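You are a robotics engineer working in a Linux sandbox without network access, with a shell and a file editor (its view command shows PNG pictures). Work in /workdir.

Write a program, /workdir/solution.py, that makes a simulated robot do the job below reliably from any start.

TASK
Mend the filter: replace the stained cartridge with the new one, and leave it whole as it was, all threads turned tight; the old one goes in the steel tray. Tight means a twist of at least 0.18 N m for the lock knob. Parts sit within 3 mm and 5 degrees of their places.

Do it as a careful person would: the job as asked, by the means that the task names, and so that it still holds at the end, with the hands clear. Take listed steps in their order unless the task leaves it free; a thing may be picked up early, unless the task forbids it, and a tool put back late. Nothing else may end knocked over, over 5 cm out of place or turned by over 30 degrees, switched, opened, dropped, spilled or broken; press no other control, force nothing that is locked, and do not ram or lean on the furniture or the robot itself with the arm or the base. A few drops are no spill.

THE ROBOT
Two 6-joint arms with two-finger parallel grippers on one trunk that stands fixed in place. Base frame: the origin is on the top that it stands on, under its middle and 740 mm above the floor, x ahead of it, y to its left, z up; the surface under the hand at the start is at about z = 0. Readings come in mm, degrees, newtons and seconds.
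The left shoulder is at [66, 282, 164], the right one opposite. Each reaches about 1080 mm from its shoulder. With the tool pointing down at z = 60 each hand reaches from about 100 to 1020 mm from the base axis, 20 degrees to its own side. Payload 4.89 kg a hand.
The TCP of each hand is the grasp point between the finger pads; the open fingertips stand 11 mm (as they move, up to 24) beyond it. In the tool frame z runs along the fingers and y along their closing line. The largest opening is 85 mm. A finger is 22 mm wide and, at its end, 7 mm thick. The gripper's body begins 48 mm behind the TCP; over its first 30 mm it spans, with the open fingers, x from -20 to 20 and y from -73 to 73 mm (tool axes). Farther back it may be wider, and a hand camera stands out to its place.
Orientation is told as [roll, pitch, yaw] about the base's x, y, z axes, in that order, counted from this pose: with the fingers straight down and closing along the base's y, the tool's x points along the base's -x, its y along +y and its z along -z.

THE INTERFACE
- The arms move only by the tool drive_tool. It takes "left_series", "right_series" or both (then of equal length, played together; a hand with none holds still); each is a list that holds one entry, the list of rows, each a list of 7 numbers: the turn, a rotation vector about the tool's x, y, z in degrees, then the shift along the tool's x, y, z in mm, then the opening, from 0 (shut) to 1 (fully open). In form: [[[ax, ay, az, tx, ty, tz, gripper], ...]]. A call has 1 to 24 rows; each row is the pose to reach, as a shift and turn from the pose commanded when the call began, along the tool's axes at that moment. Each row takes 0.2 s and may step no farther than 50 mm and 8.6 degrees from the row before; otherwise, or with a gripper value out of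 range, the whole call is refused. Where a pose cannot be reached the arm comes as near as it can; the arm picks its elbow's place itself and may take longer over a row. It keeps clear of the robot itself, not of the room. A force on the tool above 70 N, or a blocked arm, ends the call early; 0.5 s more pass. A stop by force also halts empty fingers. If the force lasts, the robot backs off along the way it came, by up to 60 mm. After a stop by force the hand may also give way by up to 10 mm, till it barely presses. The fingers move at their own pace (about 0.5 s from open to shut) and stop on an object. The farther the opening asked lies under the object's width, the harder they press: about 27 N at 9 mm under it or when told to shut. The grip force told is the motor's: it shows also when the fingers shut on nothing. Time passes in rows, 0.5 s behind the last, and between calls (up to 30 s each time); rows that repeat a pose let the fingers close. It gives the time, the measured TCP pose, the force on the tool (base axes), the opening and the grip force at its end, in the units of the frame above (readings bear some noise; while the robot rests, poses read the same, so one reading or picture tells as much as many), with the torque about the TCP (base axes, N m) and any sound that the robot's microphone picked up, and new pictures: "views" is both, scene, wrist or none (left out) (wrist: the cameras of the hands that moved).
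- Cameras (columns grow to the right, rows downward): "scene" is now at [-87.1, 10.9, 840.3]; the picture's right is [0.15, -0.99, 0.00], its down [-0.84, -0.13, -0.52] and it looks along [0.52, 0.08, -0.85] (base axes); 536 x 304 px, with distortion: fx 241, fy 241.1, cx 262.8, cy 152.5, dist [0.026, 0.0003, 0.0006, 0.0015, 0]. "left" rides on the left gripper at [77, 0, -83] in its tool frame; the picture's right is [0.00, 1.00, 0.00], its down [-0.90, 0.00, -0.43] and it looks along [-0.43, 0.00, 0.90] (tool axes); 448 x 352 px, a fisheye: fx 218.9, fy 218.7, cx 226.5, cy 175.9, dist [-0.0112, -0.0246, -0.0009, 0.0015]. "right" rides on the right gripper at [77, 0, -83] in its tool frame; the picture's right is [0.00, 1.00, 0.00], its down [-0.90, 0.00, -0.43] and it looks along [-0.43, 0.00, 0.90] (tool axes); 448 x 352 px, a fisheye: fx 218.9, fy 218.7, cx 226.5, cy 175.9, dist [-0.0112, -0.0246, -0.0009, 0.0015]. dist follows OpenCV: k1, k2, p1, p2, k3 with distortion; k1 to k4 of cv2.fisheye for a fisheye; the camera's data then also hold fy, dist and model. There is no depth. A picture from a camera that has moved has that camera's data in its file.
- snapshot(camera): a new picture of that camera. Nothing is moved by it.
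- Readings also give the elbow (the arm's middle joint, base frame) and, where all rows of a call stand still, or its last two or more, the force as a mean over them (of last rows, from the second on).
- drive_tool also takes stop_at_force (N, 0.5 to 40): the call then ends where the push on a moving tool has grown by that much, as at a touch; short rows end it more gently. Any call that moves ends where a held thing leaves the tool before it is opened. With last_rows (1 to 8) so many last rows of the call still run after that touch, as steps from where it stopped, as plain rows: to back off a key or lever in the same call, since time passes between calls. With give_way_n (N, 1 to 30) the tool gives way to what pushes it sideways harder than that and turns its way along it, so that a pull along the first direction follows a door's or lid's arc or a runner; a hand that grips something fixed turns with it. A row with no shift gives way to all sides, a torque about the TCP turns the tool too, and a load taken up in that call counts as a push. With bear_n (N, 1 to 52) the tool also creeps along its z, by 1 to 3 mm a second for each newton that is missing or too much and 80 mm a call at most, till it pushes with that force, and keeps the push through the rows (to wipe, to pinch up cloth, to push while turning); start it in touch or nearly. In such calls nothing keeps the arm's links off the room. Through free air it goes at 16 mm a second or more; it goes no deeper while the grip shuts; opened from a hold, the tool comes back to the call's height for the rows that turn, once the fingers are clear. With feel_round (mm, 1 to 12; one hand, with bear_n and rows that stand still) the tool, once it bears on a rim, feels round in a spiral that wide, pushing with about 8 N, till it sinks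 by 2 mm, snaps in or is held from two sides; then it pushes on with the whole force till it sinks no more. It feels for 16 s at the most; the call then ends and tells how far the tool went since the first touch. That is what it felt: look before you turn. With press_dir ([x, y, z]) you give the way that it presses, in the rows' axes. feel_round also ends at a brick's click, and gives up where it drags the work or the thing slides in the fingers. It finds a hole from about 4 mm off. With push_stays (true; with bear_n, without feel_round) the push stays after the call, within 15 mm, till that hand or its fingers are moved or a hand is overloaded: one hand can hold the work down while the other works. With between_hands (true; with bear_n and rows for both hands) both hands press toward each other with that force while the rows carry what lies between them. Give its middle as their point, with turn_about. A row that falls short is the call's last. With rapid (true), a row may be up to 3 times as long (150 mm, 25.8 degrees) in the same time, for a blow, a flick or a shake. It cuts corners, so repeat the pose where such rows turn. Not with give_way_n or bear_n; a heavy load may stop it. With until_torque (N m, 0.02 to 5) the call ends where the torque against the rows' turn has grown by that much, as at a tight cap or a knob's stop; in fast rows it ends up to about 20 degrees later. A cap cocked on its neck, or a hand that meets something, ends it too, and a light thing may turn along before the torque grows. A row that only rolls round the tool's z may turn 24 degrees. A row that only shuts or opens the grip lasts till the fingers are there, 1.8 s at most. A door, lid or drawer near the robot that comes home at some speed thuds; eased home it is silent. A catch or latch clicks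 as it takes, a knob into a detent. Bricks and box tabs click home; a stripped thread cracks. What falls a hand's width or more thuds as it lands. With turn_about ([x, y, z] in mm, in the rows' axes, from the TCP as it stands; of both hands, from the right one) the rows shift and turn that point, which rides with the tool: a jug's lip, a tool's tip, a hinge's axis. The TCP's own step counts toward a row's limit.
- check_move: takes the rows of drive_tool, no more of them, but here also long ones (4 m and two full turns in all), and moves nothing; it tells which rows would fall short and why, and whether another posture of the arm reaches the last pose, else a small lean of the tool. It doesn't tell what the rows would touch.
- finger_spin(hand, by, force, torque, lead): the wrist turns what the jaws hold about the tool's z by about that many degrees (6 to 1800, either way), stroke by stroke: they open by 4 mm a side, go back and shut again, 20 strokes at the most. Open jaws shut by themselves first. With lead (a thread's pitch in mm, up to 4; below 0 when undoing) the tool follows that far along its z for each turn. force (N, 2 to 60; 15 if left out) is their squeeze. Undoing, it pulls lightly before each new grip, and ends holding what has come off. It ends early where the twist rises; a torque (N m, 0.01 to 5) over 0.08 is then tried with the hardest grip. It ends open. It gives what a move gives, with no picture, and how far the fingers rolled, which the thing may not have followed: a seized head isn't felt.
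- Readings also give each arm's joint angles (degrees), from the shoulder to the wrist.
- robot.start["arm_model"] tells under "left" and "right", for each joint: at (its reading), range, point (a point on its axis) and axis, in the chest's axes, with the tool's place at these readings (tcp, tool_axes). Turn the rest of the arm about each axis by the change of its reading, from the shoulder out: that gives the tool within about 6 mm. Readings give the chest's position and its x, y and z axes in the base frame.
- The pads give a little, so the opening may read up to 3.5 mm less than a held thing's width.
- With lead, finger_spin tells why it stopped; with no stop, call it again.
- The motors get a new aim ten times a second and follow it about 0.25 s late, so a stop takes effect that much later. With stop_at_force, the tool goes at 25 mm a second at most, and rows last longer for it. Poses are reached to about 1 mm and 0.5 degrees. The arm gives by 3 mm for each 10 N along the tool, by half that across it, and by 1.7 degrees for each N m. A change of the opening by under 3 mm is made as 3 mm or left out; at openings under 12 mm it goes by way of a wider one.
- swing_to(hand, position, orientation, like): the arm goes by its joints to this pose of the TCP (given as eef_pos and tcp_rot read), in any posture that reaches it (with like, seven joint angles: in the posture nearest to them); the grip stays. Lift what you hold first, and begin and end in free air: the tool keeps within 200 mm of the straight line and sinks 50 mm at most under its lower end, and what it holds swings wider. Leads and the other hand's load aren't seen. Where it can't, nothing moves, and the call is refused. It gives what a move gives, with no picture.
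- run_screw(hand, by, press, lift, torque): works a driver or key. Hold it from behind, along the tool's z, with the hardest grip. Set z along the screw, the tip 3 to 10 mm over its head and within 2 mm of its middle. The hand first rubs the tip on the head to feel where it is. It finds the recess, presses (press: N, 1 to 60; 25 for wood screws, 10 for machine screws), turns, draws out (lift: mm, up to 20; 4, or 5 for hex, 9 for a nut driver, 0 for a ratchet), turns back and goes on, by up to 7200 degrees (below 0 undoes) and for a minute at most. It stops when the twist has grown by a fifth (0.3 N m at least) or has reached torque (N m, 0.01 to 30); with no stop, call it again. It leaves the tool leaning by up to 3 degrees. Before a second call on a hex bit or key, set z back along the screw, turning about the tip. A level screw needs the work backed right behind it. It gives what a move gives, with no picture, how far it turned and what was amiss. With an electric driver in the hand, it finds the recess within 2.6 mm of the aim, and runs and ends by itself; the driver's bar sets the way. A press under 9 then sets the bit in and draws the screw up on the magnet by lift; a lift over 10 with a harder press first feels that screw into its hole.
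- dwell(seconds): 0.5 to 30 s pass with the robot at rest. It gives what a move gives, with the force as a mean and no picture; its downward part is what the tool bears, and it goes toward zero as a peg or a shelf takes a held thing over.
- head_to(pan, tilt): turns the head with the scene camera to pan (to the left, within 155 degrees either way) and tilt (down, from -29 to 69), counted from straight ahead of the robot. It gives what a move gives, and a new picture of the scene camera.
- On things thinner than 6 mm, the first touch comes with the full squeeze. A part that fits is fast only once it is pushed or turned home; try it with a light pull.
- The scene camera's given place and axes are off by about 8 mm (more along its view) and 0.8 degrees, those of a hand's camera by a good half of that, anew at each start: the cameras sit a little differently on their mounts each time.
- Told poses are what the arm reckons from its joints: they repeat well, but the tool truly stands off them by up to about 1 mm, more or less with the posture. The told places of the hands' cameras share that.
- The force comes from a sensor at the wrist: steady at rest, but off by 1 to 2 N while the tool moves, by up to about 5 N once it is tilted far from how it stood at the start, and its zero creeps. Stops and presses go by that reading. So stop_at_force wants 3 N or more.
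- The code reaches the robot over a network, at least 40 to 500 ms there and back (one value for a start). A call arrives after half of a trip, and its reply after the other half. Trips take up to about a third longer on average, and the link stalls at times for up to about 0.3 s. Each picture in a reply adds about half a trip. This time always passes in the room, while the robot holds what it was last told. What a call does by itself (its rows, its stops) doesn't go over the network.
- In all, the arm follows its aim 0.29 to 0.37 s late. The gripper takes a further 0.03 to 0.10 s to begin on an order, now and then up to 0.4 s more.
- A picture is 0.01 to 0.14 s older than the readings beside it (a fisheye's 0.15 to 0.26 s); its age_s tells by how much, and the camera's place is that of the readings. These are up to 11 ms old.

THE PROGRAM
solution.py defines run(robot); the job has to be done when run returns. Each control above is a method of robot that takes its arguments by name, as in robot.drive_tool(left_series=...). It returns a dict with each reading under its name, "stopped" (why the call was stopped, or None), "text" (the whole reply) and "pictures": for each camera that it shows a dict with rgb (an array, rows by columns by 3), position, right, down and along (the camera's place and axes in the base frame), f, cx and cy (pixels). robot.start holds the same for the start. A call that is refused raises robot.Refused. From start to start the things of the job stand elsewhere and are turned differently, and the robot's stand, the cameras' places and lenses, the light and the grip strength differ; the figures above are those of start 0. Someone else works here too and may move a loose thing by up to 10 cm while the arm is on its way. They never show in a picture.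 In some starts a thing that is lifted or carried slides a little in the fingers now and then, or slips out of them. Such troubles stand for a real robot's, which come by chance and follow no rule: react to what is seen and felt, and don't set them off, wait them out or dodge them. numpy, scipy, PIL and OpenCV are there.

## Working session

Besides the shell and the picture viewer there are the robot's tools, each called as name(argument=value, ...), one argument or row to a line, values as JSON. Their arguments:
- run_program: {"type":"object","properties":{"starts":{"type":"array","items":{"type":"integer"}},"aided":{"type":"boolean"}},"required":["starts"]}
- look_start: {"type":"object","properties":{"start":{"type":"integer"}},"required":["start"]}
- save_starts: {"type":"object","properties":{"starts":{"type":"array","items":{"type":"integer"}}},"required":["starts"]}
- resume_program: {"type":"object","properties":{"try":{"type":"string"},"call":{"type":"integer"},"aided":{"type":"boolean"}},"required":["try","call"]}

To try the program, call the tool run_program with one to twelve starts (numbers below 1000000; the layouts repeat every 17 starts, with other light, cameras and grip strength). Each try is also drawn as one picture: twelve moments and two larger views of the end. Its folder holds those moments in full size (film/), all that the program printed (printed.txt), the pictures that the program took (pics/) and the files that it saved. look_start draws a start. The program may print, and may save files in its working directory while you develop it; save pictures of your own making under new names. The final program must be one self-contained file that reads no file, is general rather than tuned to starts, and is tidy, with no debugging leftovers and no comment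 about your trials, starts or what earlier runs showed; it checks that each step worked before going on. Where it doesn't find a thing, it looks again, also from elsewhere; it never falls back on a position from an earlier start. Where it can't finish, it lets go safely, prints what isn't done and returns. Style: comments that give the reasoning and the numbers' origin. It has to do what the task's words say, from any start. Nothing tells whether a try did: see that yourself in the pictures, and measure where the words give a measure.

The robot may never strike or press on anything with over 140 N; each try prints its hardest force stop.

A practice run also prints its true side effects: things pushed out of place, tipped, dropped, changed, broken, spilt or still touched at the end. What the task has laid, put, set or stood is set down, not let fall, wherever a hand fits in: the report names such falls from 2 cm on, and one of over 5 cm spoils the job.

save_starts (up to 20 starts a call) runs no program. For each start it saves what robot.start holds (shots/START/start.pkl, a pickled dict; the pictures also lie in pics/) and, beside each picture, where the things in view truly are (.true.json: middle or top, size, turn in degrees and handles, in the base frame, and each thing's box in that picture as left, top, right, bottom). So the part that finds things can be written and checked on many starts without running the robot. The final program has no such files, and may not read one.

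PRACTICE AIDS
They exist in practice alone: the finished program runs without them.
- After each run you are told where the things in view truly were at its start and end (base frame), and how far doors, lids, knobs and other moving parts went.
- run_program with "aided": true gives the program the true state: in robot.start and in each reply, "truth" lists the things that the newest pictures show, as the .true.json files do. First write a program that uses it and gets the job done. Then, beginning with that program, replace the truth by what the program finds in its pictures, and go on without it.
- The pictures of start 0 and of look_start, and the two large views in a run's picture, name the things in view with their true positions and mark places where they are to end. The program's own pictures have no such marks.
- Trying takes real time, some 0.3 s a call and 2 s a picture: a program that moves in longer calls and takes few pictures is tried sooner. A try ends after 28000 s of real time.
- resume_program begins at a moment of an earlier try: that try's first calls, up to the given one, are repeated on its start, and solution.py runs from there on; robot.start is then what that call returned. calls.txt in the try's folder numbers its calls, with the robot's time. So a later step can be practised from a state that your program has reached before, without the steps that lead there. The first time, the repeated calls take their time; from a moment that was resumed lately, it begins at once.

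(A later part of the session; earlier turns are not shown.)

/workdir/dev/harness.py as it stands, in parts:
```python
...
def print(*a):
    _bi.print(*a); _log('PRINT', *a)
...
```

run_program(
  starts=[1135,133,134,135,136,137,138,139,140,141,142,143],
)

```text
start 1135: the program ran to its end; ended at 702 s after 378 calls; force stops 0; side effects: none; picture: runs/053_start1135/film.png
truly, at the start (base frame, mm): new cartridge middle [220.0, 316.0, 38.0], turned 166.0 degrees; filter housing middle [305.0, 470.0, 87.0], turned -90.0 degrees; lock knob middle [305.0, 470.0, 159.0], turned -90.0 degrees; stained cartridge middle [305.0, 470.0, 70.0], turned -90.0 degrees; filter scrap top [263.0, 671.0, 4.0], turned -55.0 degrees; steel tray middle [263.0, 671.0, 14.0], turned -55.0 degrees; leaflet middle [564.0, -120.0, 133.0], turned -90.0 degrees; enamel dish middle [365.0, 95.0, 25.0], turned -90.0 degrees; cucumber piece middle [256.0, 95.0, 21.0], turned -90.0 degrees; press frame middle [345.0, -120.0, 62.0], turned -90.0 degrees; cucumber piece middle [194.0, 95.0, 21.0], turned -90.0 degrees; cup divider middle [150.0, 985.0, 47.0], turned -90.0 degrees
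truly, at the end (base frame, mm): new cartridge middle [305.0, 470.0, 70.0], turned -29.0 degrees; filter housing middle [306.0, 470.0, 87.0], turned -90.0 degrees; lock knob middle [305.0, 470.0, 159.0], turned 174.0 degrees; stained cartridge middle [253.0, 669.0, 42.0], turned -90.0 degrees; filter scrap top [263.0, 671.0, 4.0], turned -55.0 degrees; leaflet middle [528.0, 611.0, 133.0], turned -82.0 degrees; steel tray middle [263.0, 671.0, 14.0], turned -55.0 degrees; leaflet middle [564.0, -120.0, 133.0], turned -90.0 degrees; enamel dish middle [365.0, 95.0, 25.0], turned -90.0 degrees; press frame middle [345.0, -120.0, 62.0], turned -90.0 degrees; cucumber piece middle [256.0, 95.0, 21.0], turned -90.0 degrees; cucumber piece middle [194.0, 95.0, 21.0], turned -90.0 degrees
Done: the filter is whole and tight, with the new cartridge in it and the old one in the tray.

start 133: the program ran to its end; ended at 603 s after 302 calls; force stops 0; side effects: none; picture: runs/053_start133/film.png
truly, at the start (base frame, mm): new cartridge middle [325.0, -196.0, 38.0], turned -90.0 degrees; filter housing middle [355.0, 70.0, 87.0], turned -90.0 degrees; lock knob middle [355.0, 70.0, 159.0], turned -90.0 degrees; stained cartridge middle [355.0, 70.0, 70.0], turned -90.0 degrees; filter scrap top [217.0, 167.0, 4.0], turned -94.0 degrees; leaflet middle [571.0, 19.0, 133.0], turned -91.0 degrees; enamel dish middle [415.0, -305.0, 25.0], turned -90.0 degrees; cucumber piece middle [306.0, -305.0, 21.0], turned -90.0 degrees
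truly, at the end (base frame, mm): new cartridge middle [355.0, 69.0, 70.0], turned -1.0 degrees; filter housing middle [355.0, 70.0, 87.0], turned -90.0 degrees; lock knob middle [355.0, 70.0, 159.0], turned -134.0 degrees; stained cartridge middle [213.0, 168.0, 42.0], turned -90.0 degrees; filter scrap top [217.0, 167.0, 4.0], turned -94.0 degrees; leaflet middle [571.0, 19.0, 133.0], turned -91.0 degrees; steel tray middle [217.0, 167.0, 14.0], turned -94.0 degrees; leaflet middle [614.0, -520.0, 133.0], turned -90.0 degrees; enamel dish middle [415.0, -305.0, 25.0], turned -90.0 degrees; press frame middle [395.0, -520.0, 62.0], turned -90.0 degrees; cucumber piece middle [306.0, -305.0, 21.0], turned -90.0 degrees; cucumber piece middle [244.0, -305.0, 21.0], turned -90.0 degrees; yoke bar middle [260.0, -520.0, 8.0], turned -90.0 degrees; bamboo board middle [275.0, -305.0, 5.0], turned -90.0 degrees
Done: the filter is whole and tight, with the new cartridge in it and the old one in the tray.

start 134: the program ran to its end; ended at 1035 s after 442 calls; force stops 0; side effects: none; picture: runs/053_start134/film.png
truly, at the start (base frame, mm): new cartridge middle [351.0, -66.0, 38.0], turned -72.0 degrees; filter housing middle [355.0, 70.0, 87.0], turned -90.0 degrees; lock knob middle [355.0, 70.0, 159.0], turned -90.0 degrees; stained cartridge middle [355.0, 70.0, 70.0], turned -90.0 degrees; filter scrap top [318.0, 220.0, 4.0], turned -80.0 degrees; leaflet middle [566.0, 171.0, 133.0], turned -88.0 degrees; enamel dish middle [415.0, -305.0, 25.0], turned -90.0 degrees; cucumber piece middle [306.0, -305.0, 21.0], turned -90.0 degrees; steel tray middle [318.0, 220.0, 14.0], turned -80.0 degrees; bamboo board middle [275.0, -305.0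, 5.0], turned -90.0 degrees; cucumber piece middle [244.0, -305.0, 21.0], turned -90.0 degrees
truly, at the end (base frame, mm): new cartridge middle [354.0, 70.0, 70.0], turned 44.0 degrees; filter housing middle [355.0, 70.0, 87.0], turned -90.0 degrees; lock knob middle [355.0, 70.0, 159.0], turned -137.0 degrees; stained cartridge middle [312.0, 220.0, 42.0], turned -90.0 degrees; filter scrap top [318.0, 220.0, 4.0], turned -80.0 degrees; leaflet middle [566.0, 171.0, 133.0], turned -88.0 degrees; steel tray middle [318.0, 220.0, 14.0], turned -80.0 degrees; leaflet middle [614.0, -520.0, 133.0], turned -90.0 degrees; enamel dish middle [415.0, -305.0, 25.0], turned -90.0 degrees; press frame middle [395.0, -520.0, 62.0], turned -90.0 degrees; cucumber piece middle [306.0, -305.0, 21.0], turned -90.0 degrees; yoke bar middle [260.0, -520.0, 8.0], turned -90.0 degrees; cucumber piece middle [244.0, -305.0, 21.0], turned -90.0 degrees; bamboo board middle [275.0, -305.0, 5.0], turned -90.0 degrees
Trying again: the new cartridge slipped out of the fingers.
Trying again: the new cartridge slipped out of the fingers.
Done: the filter is whole and tight, with the new cartridge in it and the old one in the tray.

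start 135: the program ran to its end; ended at 608 s after 307 calls; force stops 0; side effects: none; picture: runs/053_start135/film.png
truly, at the start (base frame, mm): new cartridge middle [363.0, -61.0, 38.0], turned -48.0 degrees; filter housing middle [355.0, 70.0, 87.0], turned -90.0 degrees; lock knob middle [355.0, 70.0, 159.0], turned -90.0 degrees; stained cartridge middle [355.0, 70.0, 70.0], turned -90.0 degrees; filter scrap top [223.0, 186.0, 4.0], turned -87.0 degrees; leaflet middle [598.0, 94.0, 133.0], turned -87.0 degrees; enamel dish middle [415.0, -305.0, 25.0], turned -90.0 degrees; cucumber piece middle [306.0, -305.0, 21.0], turned -90.0 degrees
truly, at the end (base frame, mm): new cartridge middle [355.0, 70.0, 70.0], turned -47.0 degrees; filter housing middle [355.0, 70.0, 87.0], turned -90.0 degrees; lock knob middle [355.0, 70.0, 159.0], turned -134.0 degrees; stained cartridge middle [223.0, 187.0, 42.0], turned -90.0 degrees; filter scrap top [223.0, 186.0, 4.0], turned -87.0 degrees; leaflet middle [598.0, 94.0, 133.0], turned -87.0 degrees; steel tray middle [223.0, 186.0, 14.0], turned -87.0 degrees; leaflet middle [614.0, -520.0, 133.0], turned -90.0 degrees; enamel dish middle [415.0, -305.0, 25.0], turned -90.0 degrees; press frame middle [395.0, -520.0, 62.0], turned -90.0 degrees; cucumber piece middle [306.0, -305.0, 21.0], turned -90.0 degrees; yoke bar middle [260.0, -520.0, 8.0], turned -90.0 degrees; cucumber piece middle [244.0, -305.0, 21.0], turned -90.0 degrees; bamboo board middle [275.0, -305.0, 5.0], turned -90.0 degrees
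Done: the filter is whole and tight, with the new cartridge in it and the old one in the tray.

start 136: the program ran to its end; ended at 704 s after 326 calls; force stops 0; side effects: none; picture: runs/053_start136/film.png
truly, at the start (base frame, mm): new cartridge middle [388.0, -69.0, 38.0], turned 160.0 degrees; filter housing middle [355.0, 70.0, 87.0], turned -90.0 degrees; lock knob middle [355.0, 70.0, 159.0], turned -90.0 degrees; stained cartridge middle [355.0, 70.0, 70.0], turned -90.0 degrees; filter scrap top [415.0, 242.0, 4.0], turned -86.0 degrees; leaflet middle [600.0, 51.0, 133.0], turned -89.0 degrees; steel tray middle [415.0, 242.0, 14.0], turned -86.0 degrees
truly, at the end (base frame, mm): new cartridge middle [356.0, 70.0, 70.0], turned 140.0 degrees; filter housing middle [355.0, 70.0, 87.0], turned -90.0 degrees; lock knob middle [355.0, 70.0, 159.0], turned -133.0 degrees; stained cartridge middle [414.0, 244.0, 42.0], turned -90.0 degrees; filter scrap top [415.0, 242.0, 4.0], turned -86.0 degrees; leaflet middle [600.0, 51.0, 133.0], turned -89.0 degrees; steel tray middle [415.0, 242.0, 14.0], turned -86.0 degrees; leaflet middle [614.0, -520.0, 133.0], turned -90.0 degrees; cucumber piece middle [306.0, -305.0, 21.0], turned -90.0 degrees; enamel dish middle [415.0, -305.0, 25.0], turned -90.0 degrees; press frame middle [395.0, -520.0, 62.0], turned -90.0 degrees; cucumber piece middle [244.0, -305.0, 21.0], turned -90.0 degrees
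Trying again: the sealing collar slipped out of the fingers.
Done: the filter is whole and tight, with the new cartridge in it and the old one in the tray.

start 137: the program ran to its end; ended at 607 s after 304 calls; force stops 0; side effects: none; picture: runs/053_start137/film.png
truly, at the start (base frame, mm): new cartridge middle [207.0, 19.0, 38.0], turned 9.0 degrees; filter housing middle [355.0, 70.0, 87.0], turned -90.0 degrees; lock knob middle [355.0, 70.0, 159.0], turned -90.0 degrees; stained cartridge middle [355.0, 70.0, 70.0], turned -90.0 degrees; filter scrap top [339.0, 294.0, 4.0], turned -83.0 degrees; enamel dish middle [415.0, -305.0, 25.0], turned -90.0 degrees; leaflet middle [569.0, 208.0, 133.0], turned -93.0 degrees; cup peg middle [385.0, 600.0, 48.0], turned 90.0 degrees; cucumber piece middle [306.0, -305.0, 21.0], turned -90.0 degrees
truly, at the end (base frame, mm): new cartridge middle [355.0, 70.0, 70.0], turned 9.0 degrees; filter housing middle [355.0, 70.0, 87.0], turned -90.0 degrees; lock knob middle [355.0, 70.0, 159.0], turned -141.0 degrees; stained cartridge middle [334.0, 296.0, 42.0], turned -90.0 degrees; filter scrap top [339.0, 294.0, 4.0], turned -83.0 degrees; leaflet middle [569.0, 208.0, 133.0], turned -93.0 degrees; steel tray middle [339.0, 294.0, 14.0], turned -83.0 degrees; leaflet middle [614.0, -520.0, 133.0], turned -90.0 degrees; enamel dish middle [415.0, -305.0, 25.0], turned -90.0 degrees; press frame middle [395.0, -520.0, 62.0], turned -90.0 degrees; cucumber piece middle [306.0, -305.0, 21.0], turned -90.0 degrees; cucumber piece middle [244.0, -305.0, 21.0], turned -90.0 degrees; yoke bar middle [260.0, -520.0, 8.0], turned -90.0 degrees; bamboo board middle [275.0, -305.0, 5.0],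 turned -90.0 degrees
Done: the filter is whole and tight, with the new cartridge in it and the old one in the tray.

start 138: the program ran to its end; ended at 608 s after 306 calls; force stops 0; side effects: none; picture: runs/053_start138/film.png
truly, at the start (base frame, mm): new cartridge middle [379.0, -68.0, 38.0], turned -26.0 degrees; filter housing middle [355.0, 70.0, 87.0], turned -90.0 degrees; lock knob middle [355.0, 70.0, 159.0], turned -90.0 degrees; stained cartridge middle [355.0, 70.0, 70.0], turned -90.0 degrees; filter scrap top [409.0, 236.0, 4.0], turned -94.0 degrees; leaflet middle [596.0, 151.0, 133.0], turned -89.0 degrees
truly, at the end (base frame, mm): new cartridge middle [355.0, 70.0, 70.0], turned -41.0 degrees; filter housing middle [355.0, 70.0, 87.0], turned -90.0 degrees; lock knob middle [355.0, 70.0, 159.0], turned -143.0 degrees; stained cartridge middle [409.0, 235.0, 42.0], turned -90.0 degrees; filter scrap top [409.0, 236.0, 4.0], turned -94.0 degrees; steel tray middle [409.0, 236.0, 14.0], turned -94.0 degrees; leaflet middle [596.0, 151.0, 133.0], turned -89.0 degrees; leaflet middle [614.0, -520.0, 133.0], turned -90.0 degrees; enamel dish middle [415.0, -305.0, 25.0], turned -90.0 degrees; press frame middle [395.0, -520.0, 62.0], turned -90.0 degrees; cucumber piece middle [306.0, -305.0, 21.0], turned -90.0 degrees; cucumber piece middle [244.0, -305.0, 21.0], turned -90.0 degrees
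Done: the filter is whole and tight, with the new cartridge in it and the old one in the tray.

start 139: the program ran to its end; ended at 667 s after 303 calls; force stops 0; side effects: none; picture: runs/053_start139/film.png
truly, at the start (base frame, mm): new cartridge middle [309.0, 360.0, 38.0], turned 13.0 degrees; filter housing middle [355.0, 570.0, 87.0], turned -90.0 degrees; lock knob middle [355.0, 570.0, 159.0], turned -90.0 degrees; stained cartridge middle [355.0, 570.0, 70.0], turned -90.0 degrees; filter scrap top [227.0, 651.0, 4.0], turned -94.0 degrees; leaflet middle [614.0, -20.0, 133.0], turned -90.0 degrees; press frame middle [395.0, -20.0, 62.0], turned -90.0 degrees; enamel dish middle [415.0, 195.0, 25.0], turned -90.0 degrees; cucumber piece middle [306.0, 195.0, 21.0], turned -90.0 degrees
truly, at the end (base frame, mm): new cartridge middle [356.0, 570.0, 70.0], turned 14.0 degrees; filter housing middle [355.0, 570.0, 87.0], turned -90.0 degrees; lock knob middle [355.0, 570.0, 159.0], turned 167.0 degrees; stained cartridge middle [222.0, 652.0, 42.0], turned -90.0 degrees; filter scrap top [227.0, 651.0, 4.0], turned -94.0 degrees; steel tray middle [227.0, 651.0, 14.0], turned -94.0 degrees; leaflet middle [606.0, 493.0, 133.0], turned -91.0 degrees; leaflet middle [614.0, -20.0, 133.0], turned -90.0 degrees; press frame middle [395.0, -20.0, 62.0], turned -90.0 degrees; enamel dish middle [415.0, 195.0, 25.0], turned -90.0 degrees; cucumber piece middle [306.0, 195.0, 21.0], turned -90.0 degrees; cucumber piece middle [244.0, 195.0, 21.0], turned -90.0 degrees
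Done: the filter is whole and tight, with the new cartridge in it and the old one in the tray.

start 140: the program ran to its end; ended at 658 s after 332 calls; force stops 0; side effects: none; picture: runs/053_start140/film.png
truly, at the start (base frame, mm): new cartridge middle [383.0, -87.0, 38.0], turned 68.0 degrees; filter housing middle [355.0, 70.0, 87.0], turned -90.0 degrees; lock knob middle [355.0, 70.0, 159.0], turned -90.0 degrees; stained cartridge middle [355.0, 70.0, 70.0], turned -90.0 degrees; filter scrap top [283.0, 219.0, 4.0], turned -94.0 degrees; leaflet middle [606.0, 92.0, 133.0], turned -88.0 degrees; enamel dish middle [415.0, -305.0, 25.0], turned -90.0 degrees
truly, at the end (base frame, mm): new cartridge middle [355.0, 70.0, 70.0], turned 49.0 degrees; filter housing middle [355.0, 70.0, 87.0], turned -90.0 degrees; lock knob middle [355.0, 70.0, 159.0], turned -139.0 degrees; stained cartridge middle [283.0, 219.0, 42.0], turned -90.0 degrees; filter scrap top [283.0, 219.0, 4.0], turned -94.0 degrees; steel tray middle [283.0, 219.0, 14.0], turned -94.0 degrees; leaflet middle [606.0, 92.0, 133.0], turned -88.0 degrees; leaflet middle [614.0, -520.0, 133.0], turned -90.0 degrees; enamel dish middle [415.0, -305.0, 25.0], turned -90.0 degrees; press frame middle [395.0, -520.0, 62.0], turned -90.0 degrees; cucumber piece middle [306.0, -305.0, 21.0], turned -90.0 degrees; cucumber piece middle [244.0, -305.0, 21.0], turned -90.0 degrees
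Trying again: the housing isn't standing where it was.
Done: the filter is whole and tight, with the new cartridge in it and the old one in the tray.

start 141: the program ran to its end; ended at 653 s after 369 calls; force stops 0; side effects: none; picture: runs/053_start141/film.png
truly, at the start (base frame, mm): new cartridge middle [218.0, 384.0, 38.0], turned -166.0 degrees; filter housing middle [305.0, 520.0, 87.0], turned -90.0 degrees; lock knob middle [305.0, 520.0, 159.0], turned -90.0 degrees; stained cartridge middle [305.0, 520.0, 70.0], turned -90.0 degrees; filter scrap top [227.0, 688.0, 4.0], turned -106.0 degrees; leaflet middle [527.0, 583.0, 133.0], turned -81.0 degrees; leaflet middle [564.0, -70.0, 133.0], turned -90.0 degrees; enamel dish middle [365.0, 145.0, 25.0], turned -90.0 degrees; cucumber piece middle [256.0, 145.0, 21.0], turned -90.0 degrees; press frame middle [345.0, -70.0, 62.0], turned -90.0 degrees; cucumber piece middle [194.0, 145.0, 21.0], turned -90.0 degrees; bamboo board middle [225.0, 145.0, 5.0], turned -90.0 degrees
truly, at the end (base frame, mm): new cartridge middle [304.0, 520.0, 70.0], turned 178.0 degrees; filter housing middle [304.0, 520.0, 87.0], turned -90.0 degrees; lock knob middle [305.0, 520.0, 159.0], turned 179.0 degrees; stained cartridge middle [226.0, 686.0, 42.0], turned -90.0 degrees; filter scrap top [227.0, 688.0, 4.0], turned -106.0 degrees; leaflet middle [527.0, 583.0, 133.0], turned -81.0 degrees; steel tray middle [227.0, 688.0, 14.0], turned -106.0 degrees; leaflet middle [564.0, -70.0, 133.0], turned -90.0 degrees; press frame middle [345.0, -70.0, 62.0], turned -90.0 degrees; enamel dish middle [365.0, 145.0, 25.0], turned -90.0 degrees; cucumber piece middle [256.0, 145.0, 21.0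], turned -90.0 degrees; cucumber piece middle [194.0, 145.0, 21.0], turned -90.0 degrees; yoke bar middle [210.0, -70.0, 8.0], turned -90.0 degrees; bamboo board middle [225.0, 145.0, 5.0], turned -90.0 degrees
Done: the filter is whole and tight, with the new cartridge in it and the old one in the tray.

start 142: the program ran to its end; ended at 668 s after 326 calls; force stops 0; side effects: none; picture: runs/053_start142/film.png
truly, at the start (base frame, mm): new cartridge middle [427.0, -35.0, 38.0], turned 107.0 degrees; filter housing middle [355.0, 70.0, 87.0], turned -90.0 degrees; lock knob middle [355.0, 70.0, 159.0], turned -90.0 degrees; stained cartridge middle [355.0, 70.0, 70.0], turned -90.0 degrees; filter scrap top [278.0, 292.0, 4.0], turned -83.0 degrees; leaflet middle [603.0, 120.0, 133.0], turned -89.0 degrees; cup peg middle [385.0, 600.0, 48.0], turned 90.0 degrees; cup peg middle [385.0, 675.0, 48.0], turned 90.0 degrees; cup peg middle [320.0, 600.0, 48.0], turned 90.0 degrees
truly, at the end (base frame, mm): new cartridge middle [355.0, 69.0, 70.0], turned 165.0 degrees; filter housing middle [354.0, 70.0, 87.0], turned -90.0 degrees; lock knob middle [355.0, 70.0, 159.0], turned -109.0 degrees; stained cartridge middle [277.0, 292.0, 42.0], turned -90.0 degrees; filter scrap top [278.0, 292.0, 4.0], turned -83.0 degrees; leaflet middle [603.0, 120.0, 133.0], turned -89.0 degrees; leaflet middle [614.0, -520.0, 133.0], turned -90.0 degrees; steel tray middle [278.0, 292.0, 14.0], turned -83.0 degrees; enamel dish middle [415.0, -305.0, 25.0], turned -90.0 degrees; press frame middle [395.0, -520.0, 62.0], turned -90.0 degrees; cucumber piece middle [306.0, -305.0, 21.0], turned -90.0 degrees; cucumber piece middle [244.0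, -305.0, 21.0], turned -90.0 degrees
Done: the filter is whole and tight, with the new cartridge in it and the old one in the tray.

start 143: the program ran to its end; ended at 695 s after 333 calls; force stops 0; side effects: none; picture: runs/053_start143/film.png
truly, at the start (base frame, mm): new cartridge middle [299.0, 299.0, 38.0], turned -179.0 degrees; filter housing middle [305.0, 470.0, 87.0], turned -90.0 degrees; sealing collar middle [305.0, 470.0, 116.0], turned -90.0 degrees; lock knob middle [305.0, 470.0, 159.0], turned -90.0 degrees; stained cartridge middle [305.0, 470.0, 70.0], turned -90.0 degrees; filter scrap top [250.0, 659.0, 4.0], turned -92.0 degrees; chopstick cup middle [180.0, 1070.0, 40.0], turned -90.0 degrees; cup peg middle [270.0, 1075.0, 48.0], turned 90.0 degrees; cup peg middle [335.0, 1075.0, 48.0], turned 90.0 degrees; cup peg middle [270.0, 1000.0, 48.0], turned 90.0 degrees; cup divider middle [150.0, 985.0, 47.0], turned -90.0 degrees; scourer dish middle [80.0, 1075.0, 14.0], turned 90.0 degrees; cup peg middle [335.0, 1000.0, 48.0], turned 90.0 degrees; leaflet middle [564.0, -120.0, 133.0], turned -90.0 degrees; enamel dish middle [365.0, 95.0, 25.0], turned -90.0 degrees; leaflet middle [514.0, 1280.0, 133.0], turned -90.0 degrees
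truly, at the end (base frame, mm): new cartridge middle [305.0, 470.0, 70.0], turned -179.0 degrees; filter housing middle [305.0, 471.0, 87.0], turned -94.0 degrees; lock knob middle [305.0, 470.0, 159.0], turned -112.0 degrees; stained cartridge middle [247.0, 661.0, 42.0], turned -101.0 degrees; filter scrap top [250.0, 659.0, 4.0], turned -92.0 degrees; leaflet middle [512.0, 425.0, 133.0], turned -88.0 degrees; steel tray middle [250.0, 659.0, 14.0], turned -92.0 degrees; leaflet middle [564.0, -120.0, 133.0], turned -90.0 degrees; enamel dish middle [365.0, 95.0, 25.0], turned -90.0 degrees; press frame middle [345.0, -120.0, 62.0], turned -90.0 degrees; cucumber piece middle [256.0, 95.0, 21.0], turned -90.0 degrees; cucumber piece middle [194.0, 95.0, 21.0], turned -90.0 degrees
Trying again: the housing slid in the fingers.
Done: the filter is whole and tight, with the new cartridge in it and the old one in the tray.
```

```bash
cd /workdir && cmp solution.py dev/solution_053_clean.py && echo same && python3 -c "import solution; print(solution.run)" && ls runs | grep '^053' && for d in runs/053_*; do echo "== $d"; cat $d/printed.txt | tail -n 12; done
```

```text
same
<function run at 0x7f3f8bb2cf40>
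053_start1135
053_start133
053_start134
053_start135
053_start136
053_start137
053_start138
053_start139
053_start140
053_start141
053_start142
053_start143
== runs/053_start1135
Done: the filter is whole and tight, with the new cartridge in it and the old one in the tray.
== runs/053_start133
Done: the filter is whole and tight, with the new cartridge in it and the old one in the tray.
== runs/053_start134
Trying again: the new cartridge slipped out of the fingers.
Trying again: the new cartridge slipped out of the fingers.
Done: the filter is whole and tight, with the new cartridge in it and the old one in the tray.
== runs/053_start135
Done: the filter is whole and tight, with the new cartridge in it and the old one in the tray.
== runs/053_start136
Trying again: the sealing collar slipped out of the fingers.
Done: the filter is whole and tight, with the new cartridge in it and the old one in the tray.
== runs/053_start137
Done: the filter is whole and tight, with the new cartridge in it and the old one in the tray.
== runs/053_start138
Done: the filter is whole and tight, with the new cartridge in it and the old one in the tray.
== runs/053_start139
Done: the filter is whole and tight, with the new cartridge in it and the old one in the tray.
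== runs/053_start140
Trying again: the housing isn't standing where it was.
Done: the filter is whole and tight, with the new cartridge in it and the old one in the tray.
== runs/053_start141
Done: the filter is whole and tight, with the new cartridge in it and the old one in the tray.
== runs/053_start142
Done: the filter is whole and tight, with the new cartridge in it and the old one in the tray.
== runs/053_start143
Trying again: the housing slid in the fingers.
Done: the filter is whole and tight, with the new cartridge in it and the old one in the tray.
```

View /workdir/runs/053_start143/film.png

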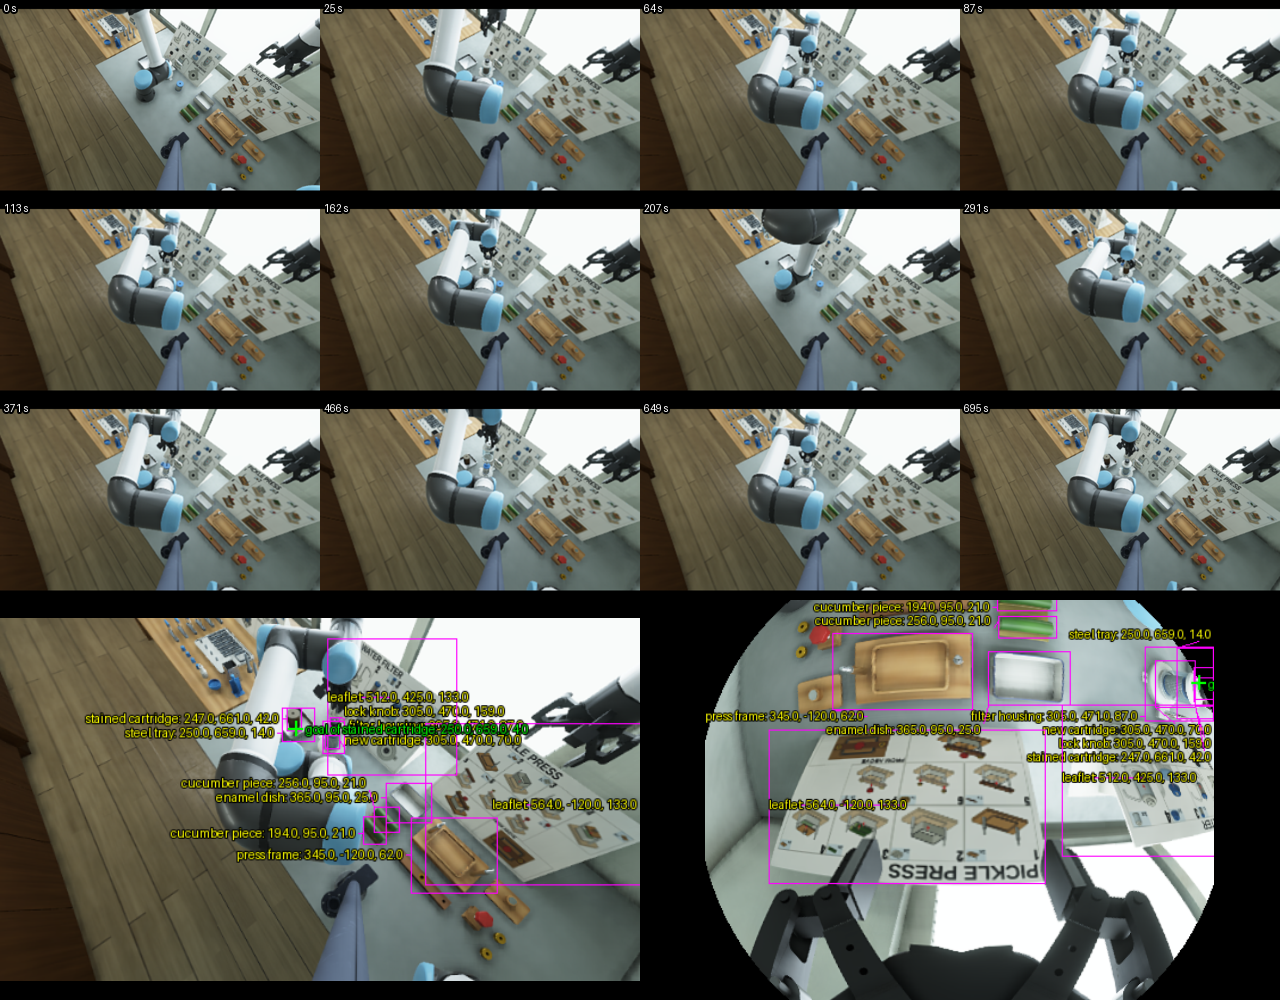

